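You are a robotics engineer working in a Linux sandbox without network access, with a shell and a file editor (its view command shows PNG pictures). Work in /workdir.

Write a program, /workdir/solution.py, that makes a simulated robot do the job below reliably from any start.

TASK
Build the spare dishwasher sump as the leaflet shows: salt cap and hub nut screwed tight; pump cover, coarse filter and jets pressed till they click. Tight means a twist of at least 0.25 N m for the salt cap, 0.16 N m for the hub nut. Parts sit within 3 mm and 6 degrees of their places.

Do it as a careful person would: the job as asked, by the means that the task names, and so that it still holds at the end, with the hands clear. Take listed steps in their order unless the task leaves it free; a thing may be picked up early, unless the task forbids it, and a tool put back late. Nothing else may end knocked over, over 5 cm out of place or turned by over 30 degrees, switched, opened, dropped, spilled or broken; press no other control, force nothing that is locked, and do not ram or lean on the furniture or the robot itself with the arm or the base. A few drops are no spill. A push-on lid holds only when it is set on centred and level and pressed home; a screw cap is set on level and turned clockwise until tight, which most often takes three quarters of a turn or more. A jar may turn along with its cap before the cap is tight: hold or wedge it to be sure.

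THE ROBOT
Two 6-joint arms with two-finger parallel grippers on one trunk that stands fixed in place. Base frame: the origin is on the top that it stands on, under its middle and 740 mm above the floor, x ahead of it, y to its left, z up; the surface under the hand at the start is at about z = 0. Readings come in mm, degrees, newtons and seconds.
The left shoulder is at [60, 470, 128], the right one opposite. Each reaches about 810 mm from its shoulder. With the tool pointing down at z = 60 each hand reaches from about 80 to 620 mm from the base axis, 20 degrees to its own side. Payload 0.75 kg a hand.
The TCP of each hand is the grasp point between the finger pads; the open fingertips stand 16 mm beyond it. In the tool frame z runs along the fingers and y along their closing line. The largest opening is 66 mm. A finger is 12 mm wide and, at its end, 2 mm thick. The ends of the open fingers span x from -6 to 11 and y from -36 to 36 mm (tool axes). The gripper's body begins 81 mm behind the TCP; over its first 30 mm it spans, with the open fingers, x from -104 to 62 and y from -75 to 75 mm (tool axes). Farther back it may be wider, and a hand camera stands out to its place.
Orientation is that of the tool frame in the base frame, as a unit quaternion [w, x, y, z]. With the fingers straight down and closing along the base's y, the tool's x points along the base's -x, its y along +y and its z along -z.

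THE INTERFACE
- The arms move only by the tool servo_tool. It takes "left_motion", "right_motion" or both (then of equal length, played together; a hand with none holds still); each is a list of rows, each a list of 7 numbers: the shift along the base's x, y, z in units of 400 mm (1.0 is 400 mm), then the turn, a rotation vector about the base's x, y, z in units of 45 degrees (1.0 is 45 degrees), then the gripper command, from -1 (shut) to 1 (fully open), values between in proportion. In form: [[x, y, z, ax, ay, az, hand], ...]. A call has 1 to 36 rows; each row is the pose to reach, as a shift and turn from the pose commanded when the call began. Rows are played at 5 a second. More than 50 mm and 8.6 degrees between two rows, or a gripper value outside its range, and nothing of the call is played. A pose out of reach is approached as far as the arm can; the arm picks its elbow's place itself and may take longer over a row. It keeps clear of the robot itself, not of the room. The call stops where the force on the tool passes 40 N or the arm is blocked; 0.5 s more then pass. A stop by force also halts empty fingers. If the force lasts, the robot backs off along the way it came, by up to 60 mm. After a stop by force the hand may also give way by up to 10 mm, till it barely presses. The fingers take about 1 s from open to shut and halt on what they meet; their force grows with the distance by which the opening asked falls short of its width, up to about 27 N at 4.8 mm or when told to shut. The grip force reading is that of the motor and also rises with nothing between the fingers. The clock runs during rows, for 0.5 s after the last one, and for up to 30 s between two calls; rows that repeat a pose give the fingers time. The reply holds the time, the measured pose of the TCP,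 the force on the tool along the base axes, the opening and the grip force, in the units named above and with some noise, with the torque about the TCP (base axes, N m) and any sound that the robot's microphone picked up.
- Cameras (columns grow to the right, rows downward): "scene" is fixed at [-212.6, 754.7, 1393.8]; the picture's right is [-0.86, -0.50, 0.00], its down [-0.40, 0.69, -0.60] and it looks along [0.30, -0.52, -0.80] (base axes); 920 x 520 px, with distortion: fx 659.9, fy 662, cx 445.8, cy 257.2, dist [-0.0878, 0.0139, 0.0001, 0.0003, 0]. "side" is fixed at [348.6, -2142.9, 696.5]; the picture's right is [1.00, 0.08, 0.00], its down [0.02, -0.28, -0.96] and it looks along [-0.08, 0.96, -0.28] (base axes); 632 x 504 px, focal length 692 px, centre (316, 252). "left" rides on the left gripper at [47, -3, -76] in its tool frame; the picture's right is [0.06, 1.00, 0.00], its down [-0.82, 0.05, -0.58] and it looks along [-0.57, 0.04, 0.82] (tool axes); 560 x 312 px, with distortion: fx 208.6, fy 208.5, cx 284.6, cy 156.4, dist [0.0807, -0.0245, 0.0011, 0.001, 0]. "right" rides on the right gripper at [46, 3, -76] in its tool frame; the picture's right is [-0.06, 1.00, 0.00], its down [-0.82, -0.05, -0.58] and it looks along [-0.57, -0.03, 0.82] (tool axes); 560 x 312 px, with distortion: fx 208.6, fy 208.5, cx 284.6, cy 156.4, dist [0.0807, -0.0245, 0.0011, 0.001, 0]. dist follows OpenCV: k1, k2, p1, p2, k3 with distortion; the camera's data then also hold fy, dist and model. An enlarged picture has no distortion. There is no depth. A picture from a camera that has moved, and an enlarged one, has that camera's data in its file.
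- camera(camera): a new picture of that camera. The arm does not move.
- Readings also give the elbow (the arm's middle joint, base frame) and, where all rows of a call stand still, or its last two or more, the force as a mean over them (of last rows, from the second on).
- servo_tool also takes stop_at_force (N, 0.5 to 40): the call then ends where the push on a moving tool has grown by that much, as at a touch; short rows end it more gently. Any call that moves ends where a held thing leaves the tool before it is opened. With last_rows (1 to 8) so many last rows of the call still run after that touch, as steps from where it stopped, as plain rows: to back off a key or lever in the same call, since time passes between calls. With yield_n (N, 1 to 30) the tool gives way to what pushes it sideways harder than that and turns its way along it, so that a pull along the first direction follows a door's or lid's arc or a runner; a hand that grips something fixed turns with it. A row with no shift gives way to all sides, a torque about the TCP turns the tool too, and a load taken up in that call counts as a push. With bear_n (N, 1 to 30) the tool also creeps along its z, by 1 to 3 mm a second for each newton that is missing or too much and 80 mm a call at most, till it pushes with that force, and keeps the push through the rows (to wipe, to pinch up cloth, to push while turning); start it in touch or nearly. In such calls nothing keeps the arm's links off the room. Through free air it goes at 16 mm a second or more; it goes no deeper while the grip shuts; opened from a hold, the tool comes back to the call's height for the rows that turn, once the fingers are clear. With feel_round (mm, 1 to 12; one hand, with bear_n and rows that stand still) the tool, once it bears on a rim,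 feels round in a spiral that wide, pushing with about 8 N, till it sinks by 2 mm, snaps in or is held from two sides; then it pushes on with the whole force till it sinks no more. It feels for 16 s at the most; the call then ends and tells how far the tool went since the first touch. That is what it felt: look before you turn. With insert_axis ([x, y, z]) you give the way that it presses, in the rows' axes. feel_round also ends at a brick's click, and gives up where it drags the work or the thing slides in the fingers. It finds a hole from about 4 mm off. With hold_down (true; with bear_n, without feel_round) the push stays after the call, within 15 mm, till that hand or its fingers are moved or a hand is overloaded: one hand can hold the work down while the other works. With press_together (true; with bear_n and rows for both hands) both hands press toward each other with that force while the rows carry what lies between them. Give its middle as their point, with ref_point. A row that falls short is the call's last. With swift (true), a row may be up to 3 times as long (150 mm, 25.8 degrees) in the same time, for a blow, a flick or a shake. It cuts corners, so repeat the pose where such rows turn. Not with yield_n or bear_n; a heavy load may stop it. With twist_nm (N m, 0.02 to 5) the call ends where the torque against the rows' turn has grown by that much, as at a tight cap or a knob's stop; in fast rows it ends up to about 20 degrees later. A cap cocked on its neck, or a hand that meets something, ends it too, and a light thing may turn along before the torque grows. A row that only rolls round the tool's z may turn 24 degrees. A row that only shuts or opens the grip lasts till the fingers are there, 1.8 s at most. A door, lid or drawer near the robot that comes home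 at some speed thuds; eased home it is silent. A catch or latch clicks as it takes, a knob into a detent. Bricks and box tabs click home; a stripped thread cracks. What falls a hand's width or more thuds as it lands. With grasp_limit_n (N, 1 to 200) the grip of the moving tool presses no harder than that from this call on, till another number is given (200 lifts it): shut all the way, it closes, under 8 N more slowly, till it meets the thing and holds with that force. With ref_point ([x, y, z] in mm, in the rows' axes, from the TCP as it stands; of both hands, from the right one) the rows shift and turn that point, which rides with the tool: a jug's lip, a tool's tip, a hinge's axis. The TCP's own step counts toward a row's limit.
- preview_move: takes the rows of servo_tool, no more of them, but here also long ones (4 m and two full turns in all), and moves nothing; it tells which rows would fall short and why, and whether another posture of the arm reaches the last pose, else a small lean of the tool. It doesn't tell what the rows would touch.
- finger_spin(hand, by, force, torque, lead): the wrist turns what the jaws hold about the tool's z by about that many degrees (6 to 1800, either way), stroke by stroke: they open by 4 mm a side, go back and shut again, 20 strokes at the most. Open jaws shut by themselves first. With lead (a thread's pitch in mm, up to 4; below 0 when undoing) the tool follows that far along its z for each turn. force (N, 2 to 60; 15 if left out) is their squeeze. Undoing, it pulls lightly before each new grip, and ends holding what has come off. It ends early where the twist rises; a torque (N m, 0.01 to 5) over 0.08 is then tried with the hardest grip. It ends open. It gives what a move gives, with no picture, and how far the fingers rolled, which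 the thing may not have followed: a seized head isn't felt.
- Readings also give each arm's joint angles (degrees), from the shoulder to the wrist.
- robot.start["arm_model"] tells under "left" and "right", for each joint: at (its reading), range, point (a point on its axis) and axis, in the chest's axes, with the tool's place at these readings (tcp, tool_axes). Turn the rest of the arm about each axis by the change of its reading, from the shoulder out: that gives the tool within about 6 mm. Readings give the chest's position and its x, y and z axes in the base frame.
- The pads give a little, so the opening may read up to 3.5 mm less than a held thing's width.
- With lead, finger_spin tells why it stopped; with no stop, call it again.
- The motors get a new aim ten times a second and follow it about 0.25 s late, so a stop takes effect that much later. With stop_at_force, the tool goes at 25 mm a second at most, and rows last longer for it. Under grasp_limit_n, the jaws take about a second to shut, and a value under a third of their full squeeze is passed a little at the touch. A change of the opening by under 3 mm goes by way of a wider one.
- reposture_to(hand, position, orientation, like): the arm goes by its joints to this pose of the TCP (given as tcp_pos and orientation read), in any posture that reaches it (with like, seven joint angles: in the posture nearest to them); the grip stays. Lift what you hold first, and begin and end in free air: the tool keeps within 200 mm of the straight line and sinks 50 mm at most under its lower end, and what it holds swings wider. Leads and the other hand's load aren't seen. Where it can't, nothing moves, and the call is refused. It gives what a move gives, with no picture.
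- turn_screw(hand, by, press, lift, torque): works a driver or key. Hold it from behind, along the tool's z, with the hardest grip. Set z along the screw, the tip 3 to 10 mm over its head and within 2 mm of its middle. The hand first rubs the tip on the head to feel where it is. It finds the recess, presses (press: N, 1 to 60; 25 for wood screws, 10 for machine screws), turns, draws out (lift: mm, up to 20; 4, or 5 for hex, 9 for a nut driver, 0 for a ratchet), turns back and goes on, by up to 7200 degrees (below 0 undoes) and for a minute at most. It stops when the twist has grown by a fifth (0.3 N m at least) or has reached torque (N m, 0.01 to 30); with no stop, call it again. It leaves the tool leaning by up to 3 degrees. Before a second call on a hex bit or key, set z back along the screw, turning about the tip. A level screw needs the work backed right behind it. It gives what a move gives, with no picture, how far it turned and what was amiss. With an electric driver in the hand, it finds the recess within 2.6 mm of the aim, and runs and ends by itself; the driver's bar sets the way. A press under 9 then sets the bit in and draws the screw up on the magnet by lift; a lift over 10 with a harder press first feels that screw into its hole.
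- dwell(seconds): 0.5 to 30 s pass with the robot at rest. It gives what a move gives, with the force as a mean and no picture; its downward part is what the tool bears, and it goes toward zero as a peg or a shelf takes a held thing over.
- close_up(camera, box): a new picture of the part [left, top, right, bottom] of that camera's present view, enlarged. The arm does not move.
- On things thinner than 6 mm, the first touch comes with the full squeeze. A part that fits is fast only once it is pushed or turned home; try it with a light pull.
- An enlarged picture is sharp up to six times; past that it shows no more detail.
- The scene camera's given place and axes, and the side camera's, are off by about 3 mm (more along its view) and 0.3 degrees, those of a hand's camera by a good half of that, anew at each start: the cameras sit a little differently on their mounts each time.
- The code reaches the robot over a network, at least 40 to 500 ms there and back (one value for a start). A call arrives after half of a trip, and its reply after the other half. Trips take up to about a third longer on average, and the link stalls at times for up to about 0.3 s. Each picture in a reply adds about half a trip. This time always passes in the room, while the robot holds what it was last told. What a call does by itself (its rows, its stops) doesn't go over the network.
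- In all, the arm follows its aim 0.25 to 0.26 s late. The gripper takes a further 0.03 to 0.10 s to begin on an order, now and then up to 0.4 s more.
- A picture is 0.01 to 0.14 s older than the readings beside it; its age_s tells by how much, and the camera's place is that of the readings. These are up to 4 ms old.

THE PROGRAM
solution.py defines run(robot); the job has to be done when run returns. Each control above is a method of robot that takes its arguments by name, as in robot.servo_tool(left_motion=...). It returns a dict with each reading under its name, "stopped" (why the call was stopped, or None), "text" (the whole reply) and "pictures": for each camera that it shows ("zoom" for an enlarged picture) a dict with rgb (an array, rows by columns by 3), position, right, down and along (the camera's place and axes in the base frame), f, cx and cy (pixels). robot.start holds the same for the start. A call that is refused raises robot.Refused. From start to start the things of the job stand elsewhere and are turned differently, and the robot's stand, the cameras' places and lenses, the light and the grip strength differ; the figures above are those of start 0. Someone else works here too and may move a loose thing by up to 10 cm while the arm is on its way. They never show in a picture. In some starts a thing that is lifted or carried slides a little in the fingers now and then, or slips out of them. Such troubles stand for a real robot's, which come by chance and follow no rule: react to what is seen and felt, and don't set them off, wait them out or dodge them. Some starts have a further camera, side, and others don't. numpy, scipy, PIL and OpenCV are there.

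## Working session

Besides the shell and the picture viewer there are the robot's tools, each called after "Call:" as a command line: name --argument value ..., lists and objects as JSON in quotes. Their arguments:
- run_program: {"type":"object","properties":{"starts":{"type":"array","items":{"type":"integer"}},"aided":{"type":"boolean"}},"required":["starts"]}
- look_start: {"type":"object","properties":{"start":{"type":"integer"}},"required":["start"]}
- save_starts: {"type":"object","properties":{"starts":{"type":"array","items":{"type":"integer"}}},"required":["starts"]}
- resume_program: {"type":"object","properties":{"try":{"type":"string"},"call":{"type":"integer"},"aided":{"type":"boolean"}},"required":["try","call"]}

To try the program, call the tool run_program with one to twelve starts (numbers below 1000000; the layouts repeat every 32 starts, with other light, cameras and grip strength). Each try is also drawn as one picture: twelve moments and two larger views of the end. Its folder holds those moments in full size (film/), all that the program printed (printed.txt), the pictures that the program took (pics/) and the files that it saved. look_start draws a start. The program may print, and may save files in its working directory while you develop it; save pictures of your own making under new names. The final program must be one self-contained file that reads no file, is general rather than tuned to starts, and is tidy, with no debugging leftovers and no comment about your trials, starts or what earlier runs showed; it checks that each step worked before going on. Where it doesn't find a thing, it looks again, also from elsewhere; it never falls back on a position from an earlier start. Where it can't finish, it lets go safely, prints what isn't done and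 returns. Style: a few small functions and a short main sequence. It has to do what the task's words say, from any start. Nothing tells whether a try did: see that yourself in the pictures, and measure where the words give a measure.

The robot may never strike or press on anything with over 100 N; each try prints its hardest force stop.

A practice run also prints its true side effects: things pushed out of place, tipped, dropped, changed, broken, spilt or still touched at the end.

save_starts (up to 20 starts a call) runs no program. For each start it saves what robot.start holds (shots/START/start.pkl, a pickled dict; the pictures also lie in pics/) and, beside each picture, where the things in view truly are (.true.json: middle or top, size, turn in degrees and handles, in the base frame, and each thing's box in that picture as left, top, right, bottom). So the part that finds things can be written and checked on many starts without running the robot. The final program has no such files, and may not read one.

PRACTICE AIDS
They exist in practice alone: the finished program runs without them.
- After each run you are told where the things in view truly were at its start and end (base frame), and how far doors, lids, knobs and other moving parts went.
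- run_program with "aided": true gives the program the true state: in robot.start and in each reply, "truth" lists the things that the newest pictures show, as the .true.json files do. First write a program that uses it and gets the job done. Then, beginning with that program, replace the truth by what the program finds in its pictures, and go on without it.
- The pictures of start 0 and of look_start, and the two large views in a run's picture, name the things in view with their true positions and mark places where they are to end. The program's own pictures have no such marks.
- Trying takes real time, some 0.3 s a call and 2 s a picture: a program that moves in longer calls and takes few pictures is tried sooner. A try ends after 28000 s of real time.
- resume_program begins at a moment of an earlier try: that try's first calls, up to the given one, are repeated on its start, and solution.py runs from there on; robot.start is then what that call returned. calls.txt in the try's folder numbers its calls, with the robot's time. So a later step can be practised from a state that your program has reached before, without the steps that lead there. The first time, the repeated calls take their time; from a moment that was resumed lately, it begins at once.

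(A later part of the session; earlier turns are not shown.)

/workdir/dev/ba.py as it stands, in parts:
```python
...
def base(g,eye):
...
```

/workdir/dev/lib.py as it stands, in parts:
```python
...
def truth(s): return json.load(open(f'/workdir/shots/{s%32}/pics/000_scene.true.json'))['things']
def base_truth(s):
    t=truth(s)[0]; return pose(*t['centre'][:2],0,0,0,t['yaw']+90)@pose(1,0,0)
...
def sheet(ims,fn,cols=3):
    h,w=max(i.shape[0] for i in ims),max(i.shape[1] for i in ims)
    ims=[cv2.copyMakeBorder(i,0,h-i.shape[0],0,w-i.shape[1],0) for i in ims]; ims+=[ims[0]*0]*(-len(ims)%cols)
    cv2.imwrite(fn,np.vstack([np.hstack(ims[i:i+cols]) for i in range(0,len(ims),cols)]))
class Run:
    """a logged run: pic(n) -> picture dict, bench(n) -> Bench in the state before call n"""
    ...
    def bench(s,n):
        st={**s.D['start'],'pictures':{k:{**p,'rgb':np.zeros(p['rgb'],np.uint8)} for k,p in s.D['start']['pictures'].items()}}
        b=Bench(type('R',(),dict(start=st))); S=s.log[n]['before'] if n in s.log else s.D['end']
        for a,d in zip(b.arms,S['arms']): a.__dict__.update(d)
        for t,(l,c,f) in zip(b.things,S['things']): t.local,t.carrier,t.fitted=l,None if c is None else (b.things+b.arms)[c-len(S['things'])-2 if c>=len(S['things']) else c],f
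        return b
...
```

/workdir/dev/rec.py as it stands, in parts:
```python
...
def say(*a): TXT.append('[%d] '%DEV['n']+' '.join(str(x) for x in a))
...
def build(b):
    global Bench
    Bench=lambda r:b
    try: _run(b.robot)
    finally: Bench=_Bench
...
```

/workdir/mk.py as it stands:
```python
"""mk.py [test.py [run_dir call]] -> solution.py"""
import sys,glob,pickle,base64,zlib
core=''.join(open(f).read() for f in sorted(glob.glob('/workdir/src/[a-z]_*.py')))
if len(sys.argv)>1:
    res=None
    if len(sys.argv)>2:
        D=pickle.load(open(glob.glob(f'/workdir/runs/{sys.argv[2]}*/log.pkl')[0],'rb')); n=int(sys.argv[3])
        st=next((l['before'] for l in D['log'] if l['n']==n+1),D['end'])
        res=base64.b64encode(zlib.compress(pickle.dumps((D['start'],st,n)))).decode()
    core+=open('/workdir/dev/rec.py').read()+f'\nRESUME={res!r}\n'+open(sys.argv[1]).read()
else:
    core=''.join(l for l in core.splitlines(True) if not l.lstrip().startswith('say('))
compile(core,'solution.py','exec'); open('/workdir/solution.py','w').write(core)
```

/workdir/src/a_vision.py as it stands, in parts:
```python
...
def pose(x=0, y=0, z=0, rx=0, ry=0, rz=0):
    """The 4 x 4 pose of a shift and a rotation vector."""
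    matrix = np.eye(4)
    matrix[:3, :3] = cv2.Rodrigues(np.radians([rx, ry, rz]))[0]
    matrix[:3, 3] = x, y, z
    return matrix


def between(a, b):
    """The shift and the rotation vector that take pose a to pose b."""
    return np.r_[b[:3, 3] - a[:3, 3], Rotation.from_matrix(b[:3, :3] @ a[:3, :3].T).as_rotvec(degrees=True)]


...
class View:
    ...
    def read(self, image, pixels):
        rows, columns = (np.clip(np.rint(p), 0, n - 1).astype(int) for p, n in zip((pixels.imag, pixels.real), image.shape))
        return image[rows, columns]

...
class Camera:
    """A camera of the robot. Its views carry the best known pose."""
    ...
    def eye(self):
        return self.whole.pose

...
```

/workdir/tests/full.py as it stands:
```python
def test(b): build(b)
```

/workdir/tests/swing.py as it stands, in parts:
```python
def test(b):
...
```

Call:
run_program --starts '[134,1004,1060,1034,1045,1041]'

```text
start 134: the program ran to its end; ended at 109 s after 41 calls; force stops 0; side effects: none; picture: runs/028_start134/film.png
truly, at the start (base frame, mm): sump base middle [329.0, -83.0, 66.0], turned -90.0 degrees; pump impeller middle [200.0, -296.0, 14.0], turned -85.0 degrees; fine filter middle [196.0, 92.0, 25.0], turned -84.0 degrees; flat sieve middle [358.0, 184.0, 8.0], turned -101.0 degrees; salt seal middle [425.0, -274.0, 4.0], turned -88.0 degrees; thrust ring middle [302.0, -282.0, 5.0], turned -85.0 degrees; spray arm middle [189.0, -91.0, 12.0], turned -94.0 degrees; hub washer middle [446.0, -184.0, 4.0], turned -92.0 degrees; pump cover middle [178.0, -371.0, 14.0], turned -79.0 degrees; coarse filter middle [228.0, 208.0, 32.0], turned -94.0 degrees; salt cap middle [520.0, -395.0, 10.0], turned -94.0 degrees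; hub nut middle [460.0, 103.0, 10.0], turned -87.0 degrees; blue jet middle [246.0, -376.0, 8.0], turned -88.0 degrees; blue jet middle [269.0, -329.0, 8.0], turned -67.0 degrees; blue jet middle [366.0, -296.0, 8.0], turned -70.0 degrees; blue jet middle [319.0, -337.0, 8.0], turned -103.0 degrees
truly, at the end (base frame, mm): sump base middle [329.0, -83.0, 66.0], turned -90.0 degrees; pump impeller middle [200.0, -296.0, 14.0], turned -85.0 degrees; fine filter middle [196.0, 92.0, 25.0], turned -84.0 degrees; flat sieve middle [358.0, 184.0, 8.0], turned -101.0 degrees; salt seal middle [425.0, -274.0, 4.0], turned -88.0 degrees; thrust ring middle [302.0, -282.0, 5.0], turned -85.0 degrees; spray arm middle [189.0, -91.0, 12.0], turned -94.0 degrees; hub washer middle [446.0, -184.0, 4.0], turned -92.0 degrees; pump cover middle [178.0, -371.0, 14.0], turned -79.0 degrees; coarse filter middle [228.0, 208.0, 32.0], turned -94.0 degrees; salt cap middle [520.0, -395.0, 10.0], turned -94.0 degrees; hub nut middle [460.0, 103.0, 10.0], turned -87.0 degrees; blue jet middle [246.0, -376.0, 8.0], turned -88.0 degrees; blue jet middle [269.0, -329.0, 8.0], turned -67.0 degrees; blue jet middle [366.0, -296.0, 8.0], turned -70.0 degrees; blue jet middle [319.0, -337.0, 8.0], turned -103.0 degrees
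calls 41 cpu 109

start 1004: the program ran to its end; ended at 102 s after 42 calls; force stops 0; side effects: none; picture: runs/028_start1004/film.png
truly, at the start (base frame, mm): sump base middle [347.0, -94.0, 66.0], turned -94.0 degrees; pump impeller middle [129.0, -240.0, 14.0], turned -123.0 degrees; fine filter middle [218.0, 147.0, 25.0], turned -122.0 degrees; flat sieve middle [340.0, 209.0, 8.0], turned -71.0 degrees; salt seal middle [438.0, -329.0, 4.0], turned -96.0 degrees; thrust ring middle [308.0, -289.0, 5.0], turned -83.0 degrees; spray arm middle [203.0, -104.0, 12.0], turned -90.0 degrees; hub washer middle [366.0, -292.0, 4.0], turned -88.0 degrees; pump cover middle [209.0, -358.0, 14.0], turned -75.0 degrees; coarse filter middle [202.0, 236.0, 32.0], turned -73.0 degrees; salt cap middle [531.0, -373.0, 10.0], turned -79.0 degrees; hub nut middle [379.0, 109.0, 10.0], turned -98.0 degrees; blue jet middle [229.0, -283.0, 8.0], turned -99.0 degrees; blue jet middle [269.0, -412.0, 8.0], turned -68.0 degrees; blue jet middle [416.0, -272.0, 8.0], turned -106.0 degrees; blue jet middle [454.0, -411.0, 8.0], turned -61.0 degrees
truly, at the end (base frame, mm): sump base middle [347.0, -94.0, 66.0], turned -94.0 degrees; pump impeller middle [129.0, -240.0, 14.0], turned -123.0 degrees; fine filter middle [218.0, 147.0, 25.0], turned -122.0 degrees; flat sieve middle [340.0, 209.0, 8.0], turned -71.0 degrees; salt seal middle [438.0, -329.0, 4.0], turned -96.0 degrees; thrust ring middle [308.0, -289.0, 5.0], turned -83.0 degrees; spray arm middle [203.0, -104.0, 12.0], turned -90.0 degrees; hub washer middle [366.0, -292.0, 4.0], turned -88.0 degrees; pump cover middle [209.0, -358.0, 14.0], turned -75.0 degrees; coarse filter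 middle [202.0, 236.0, 32.0], turned -73.0 degrees; salt cap middle [531.0, -373.0, 10.0], turned -79.0 degrees; hub nut middle [379.0, 109.0, 10.0], turned -98.0 degrees; blue jet middle [229.0, -283.0, 8.0], turned -99.0 degrees; blue jet middle [269.0, -412.0, 8.0], turned -68.0 degrees; blue jet middle [416.0, -272.0, 8.0], turned -106.0 degrees; blue jet middle [454.0, -411.0, 8.0], turned -61.0 degrees
calls 42 cpu 98

start 1060: the program ran to its end; ended at 101 s after 38 calls; force stops 0; side effects: none; picture: runs/028_start1060/film.png
truly, at the start (base frame, mm): sump base middle [383.0, -95.0, 66.0], turned -91.0 degrees; pump impeller middle [232.0, -279.0, 14.0], turned -57.0 degrees; fine filter middle [160.0, 84.0, 25.0], turned -79.0 degrees; flat sieve middle [350.0, 183.0, 8.0], turned -106.0 degrees; salt seal middle [433.0, -288.0, 4.0], turned -80.0 degrees; thrust ring middle [318.0, -286.0, 5.0], turned -95.0 degrees; spray arm middle [244.0, -69.0, 12.0], turned -96.0 degrees; hub washer middle [372.0, -294.0, 4.0], turned -93.0 degrees; pump cover middle [142.0, -260.0, 14.0], turned -101.0 degrees; coarse filter middle [216.0, 207.0, 32.0], turned -59.0 degrees; salt cap middle [489.0, -374.0, 10.0], turned -101.0 degrees; hub nut middle [457.0, 139.0, 10.0], turned -86.0 degrees; blue jet middle [287.0, -347.0, 8.0], turned -82.0 degrees; blue jet middle [237.0, -344.0, 8.0], turned -110.0 degrees; blue jet middle [417.0, -353.0, 8.0], turned -86.0 degrees; blue jet middle [277.0, -402.0, 8.0], turned -72.0 degrees
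truly, at the end (base frame, mm): sump base middle [383.0, -95.0, 66.0], turned -91.0 degrees; pump impeller middle [232.0, -279.0, 14.0], turned -57.0 degrees; fine filter middle [160.0, 84.0, 25.0], turned -79.0 degrees; flat sieve middle [350.0, 183.0, 8.0], turned -106.0 degrees; salt seal middle [433.0, -288.0, 4.0], turned -80.0 degrees; thrust ring middle [318.0, -286.0, 5.0], turned -95.0 degrees; spray arm middle [244.0, -69.0, 12.0], turned -96.0 degrees; hub washer middle [372.0, -294.0, 4.0], turned -93.0 degrees; pump cover middle [142.0, -260.0, 14.0], turned -101.0 degrees; coarse filter middle [216.0, 207.0, 32.0], turned -59.0 degrees; salt cap middle [489.0, -374.0, 10.0], turned -101.0 degrees; hub nut middle [457.0, 139.0, 10.0], turned -86.0 degrees; blue jet middle [287.0, -347.0, 8.0], turned -82.0 degrees; blue jet middle [237.0, -344.0, 8.0], turned -110.0 degrees; blue jet middle [417.0, -353.0, 8.0], turned -86.0 degrees; blue jet middle [277.0, -402.0, 8.0], turned -72.0 degrees
calls 38 cpu 100

start 1034: the program ran to its end; ended at 138 s after 57 calls; force stops 0; side effects: none; picture: runs/028_start1034/film.png
truly, at the start (base frame, mm): sump base middle [351.0, -83.0, 66.0], turned -86.0 degrees; pump impeller middle [210.0, -275.0, 14.0], turned -67.0 degrees; fine filter middle [197.0, 139.0, 25.0], turned -90.0 degrees; flat sieve middle [337.0, 183.0, 8.0], turned -107.0 degrees; salt seal middle [436.0, -293.0, 4.0], turned -79.0 degrees; thrust ring middle [291.0, -288.0, 5.0], turned -84.0 degrees; spray arm middle [189.0, -67.0, 12.0], turned -94.0 degrees; hub washer middle [368.0, -280.0, 4.0], turned -88.0 degrees; pump cover middle [130.0, -265.0, 14.0], turned -101.0 degrees; coarse filter middle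 [109.0, 136.0, 32.0], turned -56.0 degrees; salt cap middle [510.0, -384.0, 10.0], turned -56.0 degrees; hub nut middle [439.0, 145.0, 10.0], turned -102.0 degrees; blue jet middle [267.0, -334.0, 8.0], turned -104.0 degrees; blue jet middle [377.0, -420.0, 8.0], turned -94.0 degrees; blue jet middle [439.0, -356.0, 8.0], turned -82.0 degrees; blue jet middle [303.0, -414.0, 8.0], turned -82.0 degrees
truly, at the end (base frame, mm): sump base middle [351.0, -83.0, 66.0], turned -86.0 degrees; pump impeller middle [210.0, -275.0, 14.0], turned -67.0 degrees; fine filter middle [197.0, 139.0, 25.0], turned -90.0 degrees; flat sieve middle [337.0, 183.0, 8.0], turned -107.0 degrees; salt seal middle [436.0, -293.0, 4.0], turned -79.0 degrees; thrust ring middle [291.0, -288.0, 5.0], turned -84.0 degrees; spray arm middle [189.0, -67.0, 12.0], turned -94.0 degrees; hub washer middle [368.0, -280.0, 4.0], turned -88.0 degrees; pump cover middle [130.0, -265.0, 14.0], turned -101.0 degrees; coarse filter middle [109.0, 136.0, 32.0], turned -56.0 degrees; salt cap middle [510.0, -384.0, 10.0], turned -56.0 degrees; hub nut middle [439.0, 145.0, 10.0], turned -102.0 degrees; blue jet middle [267.0, -334.0, 8.0], turned -104.0 degrees; blue jet middle [377.0, -420.0, 8.0], turned -94.0 degrees; blue jet middle [439.0, -356.0, 8.0], turned -82.0 degrees; blue jet middle [303.0, -414.0, 8.0], turned -82.0 degrees
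calls 57 cpu 101

start 1045: the program ran to its end; ended at 100 s after 40 calls; force stops 0; side effects: none; picture: runs/028_start1045/film.png
truly, at the start (base frame, mm): sump base middle [355.0, -87.0, 66.0], turned -93.0 degrees; pump impeller middle [229.0, -302.0, 14.0], turned -71.0 degrees; fine filter middle [228.0, 154.0, 25.0], turned -74.0 degrees; flat sieve middle [345.0, 158.0, 8.0], turned -104.0 degrees; salt seal middle [433.0, -289.0, 4.0], turned -95.0 degrees; thrust ring middle [298.0, -273.0, 5.0], turned -88.0 degrees; spray arm middle [172.0, -76.0, 12.0], turned -78.0 degrees; hub washer middle [351.0, -293.0, 4.0], turned -96.0 degrees; pump cover middle [133.0, -287.0, 14.0], turned -84.0 degrees; coarse filter middle [108.0, 170.0, 32.0], turned -83.0 degrees; salt cap middle [496.0, -372.0, 10.0], turned -100.0 degrees; hub nut middle [459.0, 110.0, 10.0], turned -88.0 degrees; blue jet middle [436.0, -361.0, 8.0], turned -91.0 degrees; glass peg middle [375.0, 365.0, 74.0], turned -90.0 degrees; glass peg middle [425.0, 365.0, 74.0], turned -90.0 degrees; glass peg middle [325.0, 365.0, 74.0], turned -90.0 degrees
truly, at the end (base frame, mm): sump base middle [355.0, -87.0, 66.0], turned -93.0 degrees; pump impeller middle [229.0, -302.0, 14.0], turned -71.0 degrees; fine filter middle [228.0, 154.0, 25.0], turned -74.0 degrees; flat sieve middle [345.0, 158.0, 8.0], turned -104.0 degrees; salt seal middle [433.0, -289.0, 4.0], turned -95.0 degrees; thrust ring middle [298.0, -273.0, 5.0], turned -88.0 degrees; spray arm middle [172.0, -76.0, 12.0], turned -78.0 degrees; hub washer middle [351.0, -293.0, 4.0], turned -96.0 degrees; pump cover middle [133.0, -287.0, 14.0], turned -84.0 degrees; coarse filter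 middle [108.0, 170.0, 32.0], turned -83.0 degrees; salt cap middle [496.0, -372.0, 10.0], turned -100.0 degrees; hub nut middle [459.0, 110.0, 10.0], turned -88.0 degrees; blue jet middle [436.0, -361.0, 8.0], turned -91.0 degrees; orange jet middle [304.0, -325.0, 8.0], turned -109.0 degrees; orange jet middle [298.0, -419.0, 8.0], turned -95.0 degrees; drainer base middle [360.0, 590.0, 14.0], turned -90.0 degrees
calls 40 cpu 96

start 1041: the program ran to its end; ended at 99 s after 36 calls; force stops 0; side effects: none; picture: runs/028_start1041/film.png
truly, at the start (base frame, mm): sump base middle [333.0, -97.0, 66.0], turned -88.0 degrees; pump impeller middle [215.0, -284.0, 14.0], turned -77.0 degrees; fine filter middle [184.0, 96.0, 25.0], turned -78.0 degrees; flat sieve middle [331.0, 139.0, 8.0], turned -83.0 degrees; salt seal middle [445.0, -290.0, 4.0], turned -90.0 degrees; thrust ring middle [317.0, -300.0, 5.0], turned -89.0 degrees; spray arm middle [165.0, -105.0, 12.0], turned -90.0 degrees; hub washer middle [370.0, -290.0, 4.0], turned -84.0 degrees; pump cover middle [138.0, -306.0, 14.0], turned -67.0 degrees; coarse filter middle [216.0, 195.0, 32.0], turned -112.0 degrees; salt cap middle [451.0, -409.0, 10.0], turned -113.0 degrees; hub nut middle [426.0, 90.0, 10.0], turned -54.0 degrees; blue jet middle [225.0, -344.0, 8.0], turned -81.0 degrees; blue jet middle [266.0, -368.0, 8.0], turned -68.0 degrees; blue jet middle [336.0, -348.0, 8.0], turned -97.0 degrees; blue jet middle [274.0, -282.0, 8.0], turned -91.0 degrees
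truly, at the end (base frame, mm): sump base middle [333.0, -97.0, 66.0], turned -88.0 degrees; pump impeller middle [215.0, -284.0, 14.0], turned -77.0 degrees; fine filter middle [184.0, 96.0, 25.0], turned -78.0 degrees; flat sieve middle [331.0, 139.0, 8.0], turned -83.0 degrees; salt seal middle [445.0, -290.0, 4.0], turned -90.0 degrees; thrust ring middle [317.0, -300.0, 5.0], turned -89.0 degrees; spray arm middle [165.0, -105.0, 12.0], turned -90.0 degrees; hub washer middle [370.0, -290.0, 4.0], turned -84.0 degrees; pump cover middle [138.0, -306.0, 14.0], turned -67.0 degrees; coarse filter middle [216.0, 195.0, 32.0], turned -112.0 degrees; salt cap middle [451.0, -409.0, 10.0], turned -113.0 degrees; hub nut middle [426.0, 90.0, 10.0], turned -54.0 degrees; blue jet middle [225.0, -344.0, 8.0], turned -81.0 degrees; blue jet middle [266.0, -368.0, 8.0], turned -68.0 degrees; blue jet middle [336.0, -348.0, 8.0], turned -97.0 degrees; blue jet middle [274.0, -282.0, 8.0], turned -91.0 degrees
calls 36 cpu 97
```

```bash
cd /workdir; cat > dev/prep.py <<'E'
exec(open('/workdir/dev/lib.py').read())
for d in sorted(glob.glob(f'/workdir/runs/{sys.argv[1]}_*')):
    p=d.split('/')[-1]; s=int(p.split('start')[1]); R=Run(p); b=R.bench(10**6); T=truth(s)
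    M=base_truth(s)@inv(b.base.pose)
    print(p,'frame',between(np.eye(4),inv(M))[[0,1,5]].round(1),'cal',[round(float(f['q']),2) for f in R.D['fits'] if f['who']=='learn'][1::2],[a.error[[0,1,5]].round(1) for a in b.arms],[l.strip() for l in open(d+'/say.txt') if 'MISS' in l or 'Err' in l])
    out=[]
    for t in b.things[1:18]:
        C=[norm((M@t.pose)[:2,3]-x['centre'][:2]) for x in T if x['name'].endswith(t.name)] if t.pose is not None else [999]
        if C and min(C)>2.5: out.append((t.name,round(min(C),1),(M@t.pose)[:2,3].round() if t.pose is not None else None))
        if not C: out.append(('o',(M@t.pose)[:2,3].round()))
    print('   ',out)
E
python3 dev/prep.py 028; python3 - <<'E'
import cv2,numpy as np,glob
I=[cv2.resize(cv2.imread(sorted(glob.glob(f'/workdir/runs/028_start{s}/pics/*zoom.png'))[0]),(560,316)) for s in (134,1004,1060,1034,1045,1041)]
cv2.imwrite('/workdir/tmp/a.png',np.vstack([np.hstack(I[:3]),np.hstack(I[3:])]))
E
```

```text
028_start1004 frame [-13.1  -3.3   0.1] cal [] [array([-16. ,  -1.9,  -0.2]), array([-12.5,  -0.7,   0.6])] ['[32] MISSING hub nut']
    [('flat sieve', np.float64(3.7), array([340., 205.])), ('pump cover', np.float64(2.7), array([ 210., -355.])), ('pump impeller', np.float64(3.1), array([ 130., -237.])), ('blue jet', np.float64(3.4), array([ 270., -409.])), ('blue jet', np.float64(2.8), array([ 231., -280.])), ('o', array([ 411., -397.])), ('o', array([ 277., -350.]))]
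028_start1034 frame [  0.7 -20.    0.3] cal [] [array([  1.9, -19.1,   0.3]), array([ -4.5, -21. ,  -0.3])] ['[32] MISSING coarse filter']
    [('flat sieve', np.float64(6.2), array([338., 177.])), ('salt cap', np.float64(4.1), array([ 506., -382.])), ('salt seal', np.float64(3.3), array([ 434., -291.])), ('pump cover', np.float64(3.8), array([ 130., -261.])), ('fine filter', np.float64(5.9), array([199., 134.])), ('pump impeller', np.float64(3.2), array([ 210., -272.])), ('hub nut', np.float64(6.0), array([439., 139.])), ('thrust ring', np.float64(2.8), array([ 290., -286.])), ('blue jet', np.float64(5.0), array([ 375., -416.])), ('blue jet', np.float64(3.4), array([ 266., -331.])), ('blue jet', np.float64(3.4), array([ 436., -354.])), ('blue jet', np.float64(4.2), array([ 301., -410.])), ('o', array([ 315., -366.])), ('o', array([ 345., -319.]))]
028_start1041 frame [ 4.6  7.6 -0.3] cal [] [array([ 6.4,  3.9, -0.2]), array([ 1.1,  5.2, -0.3])] []
    [('o', array([ 355., -417.])), ('o', array([ 409., -342.]))]
028_start1045 frame [13.  -1.2  0.2] cal [] [array([8.7, 1.8, 0.5]), array([-0.2,  1.2, -0.1])] ['[37] MISSING spray arm']
    [('salt cap', np.float64(2.8), array([ 494., -374.])), ('pump cover', np.float64(4.2), array([ 128., -286.])), ('pump impeller', np.float64(3.1), array([ 225., -302.])), ('hub nut', np.float64(3.1), array([462., 110.])), ('thrust ring', np.float64(3.2), array([ 295., -273.])), ('blue jet', np.float64(3.3), array([ 235., -351.])), ('blue jet', np.float64(3.6), array([ 194., -248.])), ('blue jet', np.float64(4.6), array([ 201., -393.])), ('o', array([ 294., -420.])), ('o', array([ 301., -325.]))]
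028_start1060 frame [ 1.7 -6.8  0.3] cal [] [array([ 0.3, -3.7, -0.1]), array([-4.4, -9.5,  0.2])] ['[35] MISSING spray arm']
    [('o', array([ 329., -335.])), ('o', array([ 326., -373.]))]
028_start134 frame [-20.2  11.1  -0.3] cal [] [array([-22.2,  12.1,  -0.4]), array([-8.7, 12.9,  0.5])] ['[34] MISSING spray arm']
    [('flat sieve', np.float64(2.6), array([358., 181.])), ('salt cap', np.float64(5.0), array([ 518., -390.])), ('salt seal', np.float64(3.0), array([ 424., -271.])), ('pump cover', np.float64(2.8), array([ 179., -368.])), ('coarse filter', np.float64(3.7), array([229., 205.])), ('blue jet', np.float64(2.6), array([ 366., -293.])), ('blue jet', np.float64(3.3), array([ 247., -373.])), ('blue jet', np.float64(3.4), array([ 319., -334.])), ('o', array([ 416., -371.])), ('o', array([ 367., -257.]))]
```

View /workdir/tmp/a.png

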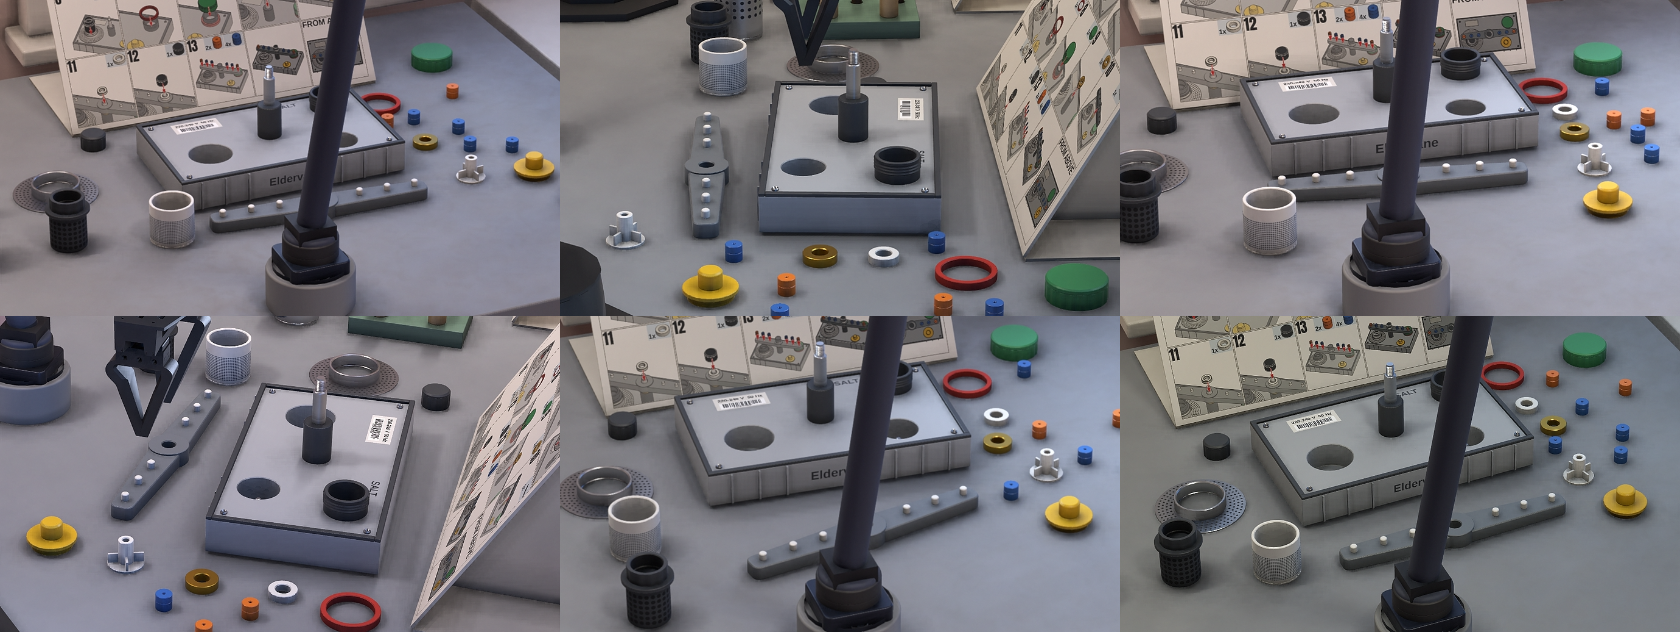

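```bash
cd /workdir && python3 mk.py tests/full.py 023_start130 452 && echo ok
```

```text
ok
```

Call:
resume_program --try "023_start130" --call 452

```text
start 130: the program ran to its end; ended at 1868 s after 567 calls; force stops 0; side effects: none; picture: runs/029_start130/film.png
truly, at the start (base frame, mm): sump base middle [372.0, -94.0, 66.0], turned -86.0 degrees; pump impeller middle [217.0, -257.0, 14.0], turned -115.0 degrees; fine filter middle [185.0, 139.0, 25.0], turned -126.0 degrees; flat sieve middle [332.0, 143.0, 8.0], turned -95.0 degrees; salt seal middle [435.0, -309.0, 4.0], turned -101.0 degrees; thrust ring middle [309.0, -299.0, 5.0], turned -87.0 degrees; spray arm middle [166.0, -71.0, 12.0], turned -78.0 degrees; hub washer middle [365.0, -299.0, 4.0], turned -87.0 degrees; pump cover middle [141.0, -250.0, 14.0], turned -87.0 degrees; coarse filter middle [205.0, 227.0, 32.0], turned -78.0 degrees; salt cap middle [456.0, -417.0, 10.0], turned -101.0 degrees; hub nut middle [453.0, 105.0, 10.0], turned -106.0 degrees; blue jet middle [184.0, -311.0, 8.0], turned -102.0 degrees; blue jet middle [216.0, -400.0, 8.0], turned -76.0 degrees; blue jet middle [252.0, -371.0, 8.0], turned -121.0 degrees; blue jet middle [295.0, -411.0, 8.0], turned -99.0 degrees
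truly, at the end (base frame, mm): sump base middle [369.0, -97.0, 66.0], turned -87.0 degrees; pump impeller middle [328.0, -174.0, 24.0], turned -158.0 degrees; fine filter middle [347.0, -14.0, 35.0], turned 102.0 degrees; flat sieve middle [347.0, -13.0, 48.0], turned 27.0 degrees; salt seal middle [419.0, -190.0, 44.0], turned -98.0 degrees; thrust ring middle [371.0, -97.0, 87.0], turned -69.0 degrees; spray arm middle [370.0, -97.0, 103.0], turned 92.0 degrees; hub washer middle [370.0, -97.0, 113.0], turned 23.0 degrees; pump cover middle [328.0, -174.0, 47.0], turned -114.0 degrees; coarse filter middle [347.0, -14.0, 46.0], turned 55.0 degrees; salt cap middle [419.0, -190.0, 58.0], turned -90.0 degrees; hub nut middle [370.0, -97.0, 128.0], turned -137.0 degrees; blue jet middle [368.0, -47.0, 115.0], turned -81.0 degrees; blue jet middle [372.0, -147.0, 115.0], turned -53.0 degrees; blue jet middle [367.0, -12.0, 115.0], turned 88.0 degrees; blue jet middle [374.0, -182.0, 115.0], turned -28.0 degrees
calls 1019 cpu 130
```

```bash
cd /workdir && grep -v "look\|roll\|regrip" runs/029_start130/say.txt | cut -c1-150 | head -90; rm tmp/a.png; cat > tmp/t.py <<'E'
exec(open('/workdir/dev/lib.py').read())
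R=Run('029_start130'); N=[l['n'] for l in R.D['log'] if 'look_at_seat' in l['stack'] and l['name']=='close_up']
F=[f for f in R.D['fits'] if f['who']=='check_spray_arm' and f['n'] in N][:6]
sheet([cv2.resize(cv2.imread(sorted(glob.glob(R.dir+'/fit_%04d_*'%f['n']))[0]),(520,290),interpolation=cv2.INTER_AREA) for f in F],'tmp/a.png',3)
E
python3 tmp/t.py
```

```text
[457] PLAN spray arm 2.0 right 0
[481] hold spray arm 6.7 [ 0.19 -0.06  1.22 -0.62  0.23 -0.26] [0.58, 0.59]
[502] seated spray arm [ 2.66 -0.75 -2.22  0.39 -0.53 -0.35] 4.9 
[506] check spray arm [-0.05  1.05 -0.57 -0.22  1.61 -1.65] 0.65  base [369.15 -99.51   2.72]
[506] PLAN hub washer 18.3 right 0
[530] hold hub washer 26.8 [-0.39 -0.15  0.34 -0.04 -0.77 -0.01] [0.69, 0.68]
[542] seated hub washer [ 0.45  0.4   0.38  0.33 -0.26 -0.17] 8.4 
[548] check hub washer [ 0.2   0.96  0.68 -0.19 -0.06  0.  ] 0.83  base [ 370.8  -100.11    2.81]
[548] PLAN hub nut 0.2 left 0
[574] hold hub nut 30.8 [-2.27  0.15  0.37 -0.16 -0.7  -0.  ] [0.68, 0.67]
[590] PLAN hub nut 1.3 right 0
[617] hold hub nut 30.9 [ 0.27 -0.14  0.61  0.24 -1.42  0.  ] [0.62, 0.62]
[626] seated hub nut [-0.02  0.65  8.72  0.05 -0.39  0.31] 7.7 
[701] STOPPED stopped in row 20 (right hand): the torque grew by the amount asked; the commanded pose is now the measured one
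[712] check hub nut [-0.35 -0.48 -0.75 -0.4   0.01  0.  ] 0.67  base [ 367.52 -101.49    2.48]
[712] PLAN orange jet 11.4 right 12
[736] spray [  0.17   0.31  90.95  -0.     0.08 178.35] 0.73
[737] spray [  0.15   0.37  90.48   0.01   0.49 178.3 ] 0.75
[737] hold orange jet 14.7 [-0.42 -0.46  0.63 -0.03  0.07 -0.04] [0.73, 0.74]
[746] seated orange jet [ 0.64 -0.41 -5.79 -0.38 -0.11 -0.18] 1.8 snap
[749] spray [  0.16   1.43  90.52   0.01   0.52 177.58] 0.78
[750] check orange jet [-0.81 -2.08  0.57  0.09 -0.11  0.  ] 0.95 snap base [ 366.87 -101.28    2.42]
[750] PLAN blue jet 14.8 right 0
[775] spray [ -0.03   0.12  90.86   0.     0.28 177.88] 0.65
[776] spray [ -0.05  -0.34  90.78  -0.04   0.26 177.93] 0.74
[776] hold blue jet 14.9 [-0.22 -0.24  1.12 -0.24 -0.6  -0.01] [0.68, 0.67]
[784] seated blue jet [ 0.1   0.03 -4.56 -0.92  0.41 -0.44] 2.0 snap
[787] spray [ -0.16  -0.4   90.77  -0.09   0.23 176.78] 0.52
[788] check blue jet [-1.08 -0.22  0.04 -0.24 -0.01 -0.  ] 0.89 snap base [ 367.28 -101.4     2.43]
[788] PLAN blue jet 7.2 right 0
[812] spray [ -0.28  -0.49  90.72  -0.11   0.23 176.71] 0.84
[813] spray [ -0.3   -0.65  90.61  -0.16   0.24 176.59] 0.74
[813] hold blue jet 14.3 [-0.21 -0.2   2.01 -0.27 -1.06 -0.02] [0.55, 0.54]
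[821] seated blue jet [ 0.01  0.63 -1.77  0.5  -0.35 -0.27] 1.4 snap
[824] spray [ -0.27  -0.23  90.68  -0.16   0.25 175.98] 0.43
[825] check blue jet [ 0.24  0.37 -3.16 -0.51  1.62 -0.01] 0.91 snap base [ 368.33 -100.86    2.4 ]
[825] PLAN blue jet 14.2 right 0
[849] spray [  0.24  -0.54  90.44  -0.15   0.25 176.93] 0.74
[850] spray [  0.52  -0.48  90.61  -0.12   0.21 176.65] 0.71
[850] hold blue jet 14.3 [-0.97 -0.24  1.58 -0.25 -0.82 -0.02] [0.58, 0.61]
[863] seated blue jet [ 0.68 -0.08 -1.33 -0.03  0.07  0.09] 4.0 snap
[866] spray [  0.6   -0.24  90.36  -0.08   0.21 177.89] 0.76
[867] check blue jet [ 0.28  0.7  -2.15  0.09  1.66 -0.  ] 0.91 snap base [ 368.56 -101.13    2.48]
[867] PLAN blue jet 3.8 right 0
[891] spray [  0.48  -0.15  90.32  -0.08   0.18 178.14] 0.82
[892] spray [  0.13  -0.13  90.28  -0.03   0.22 178.23] 0.74
[892] hold blue jet 14.9 [-0.12 -0.29  0.87 -0.25  0.32 -0.01] [0.55, 0.56]
[906] seated blue jet [ 0.96 -0.08 -4.7   0.48 -0.35 -0.17] 3.6 snap
[909] spray [  0.56   0.56  90.03  -0.01   0.25 177.58] 0.82
[910] check blue jet [-0.12  0.61 -1.97 -0.24  1.65 -0.  ] 0.9 snap base [ 368.66 -100.9     2.45]
[910] PLAN orange jet 3.7 right 0
[934] spray [  0.55   0.51  89.85  -0.03   0.07 177.46] 0.73
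[935] spray [  0.53   0.62  89.67  -0.03  -0.11 177.47] 0.7
[935] hold orange jet 14.7 [-0.26 -0.32  1.4  -0.2  -0.35 -0.02] [0.67, 0.67]
[949] seated orange jet [ 2.17 -0.7  -6.5  -0.21 -0.27 -0.17] 3.7 snap
[952] spray [  0.73   1.02  89.66  -0.01  -0.06 177.37] 0.52
[953] check orange jet [-2.21  0.11 -1.58 -1.07  1.28  0.  ] 0.92 snap base [ 368.62 -100.71    2.43]
[957] spray [  0.71   0.92  89.86  -0.02  -0.07 175.71] 0.61
[985] spray [ 0.34  0.48 90.89 -0.03  0.02 -3.3 ] 0.55
[1017] spray [ 0.31  0.47 91.79 -0.34  0.05 -1.23] 0.61
```

View /workdir/tmp/a.png

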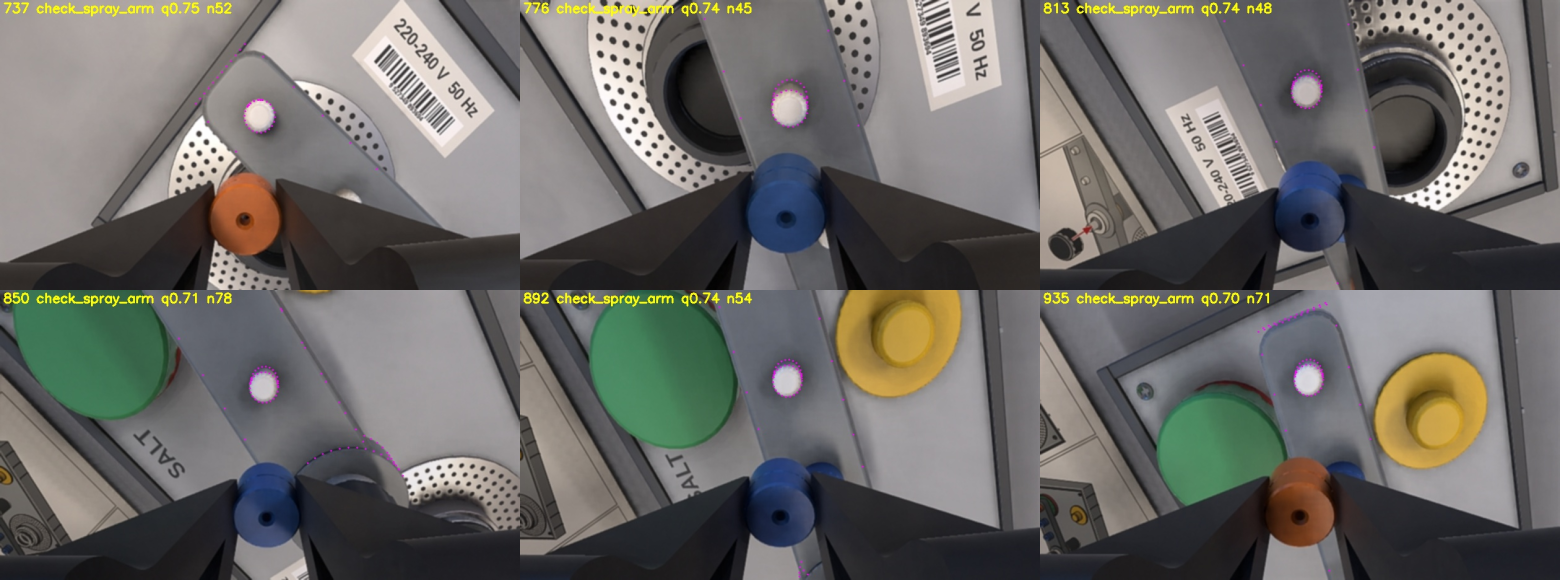

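```bash
cd /workdir && python3 - <<'E'
import json
P=[json.load(open(f'shots/{s}/pics/000_scene.json'))['position'] for s in (1000,1001)]
open('tests/blank.py','w').write(f'''def test(b):
    if min(norm(b.scene.whole.pose[:3,3]-p) for p in {P})<1:
        say('BLANK')
        def shoot(points=None):
            v=Camera.shoot(b.scene,points); v.rgb[:]=120; return v
        b.scene.shoot=shoot
    build(b)
''')
E
python3 mk.py tests/blank.py; rm -rf tmp/src_ctx7c; cp -r src tmp/src_ctx7c
```

```text
(no output)
```

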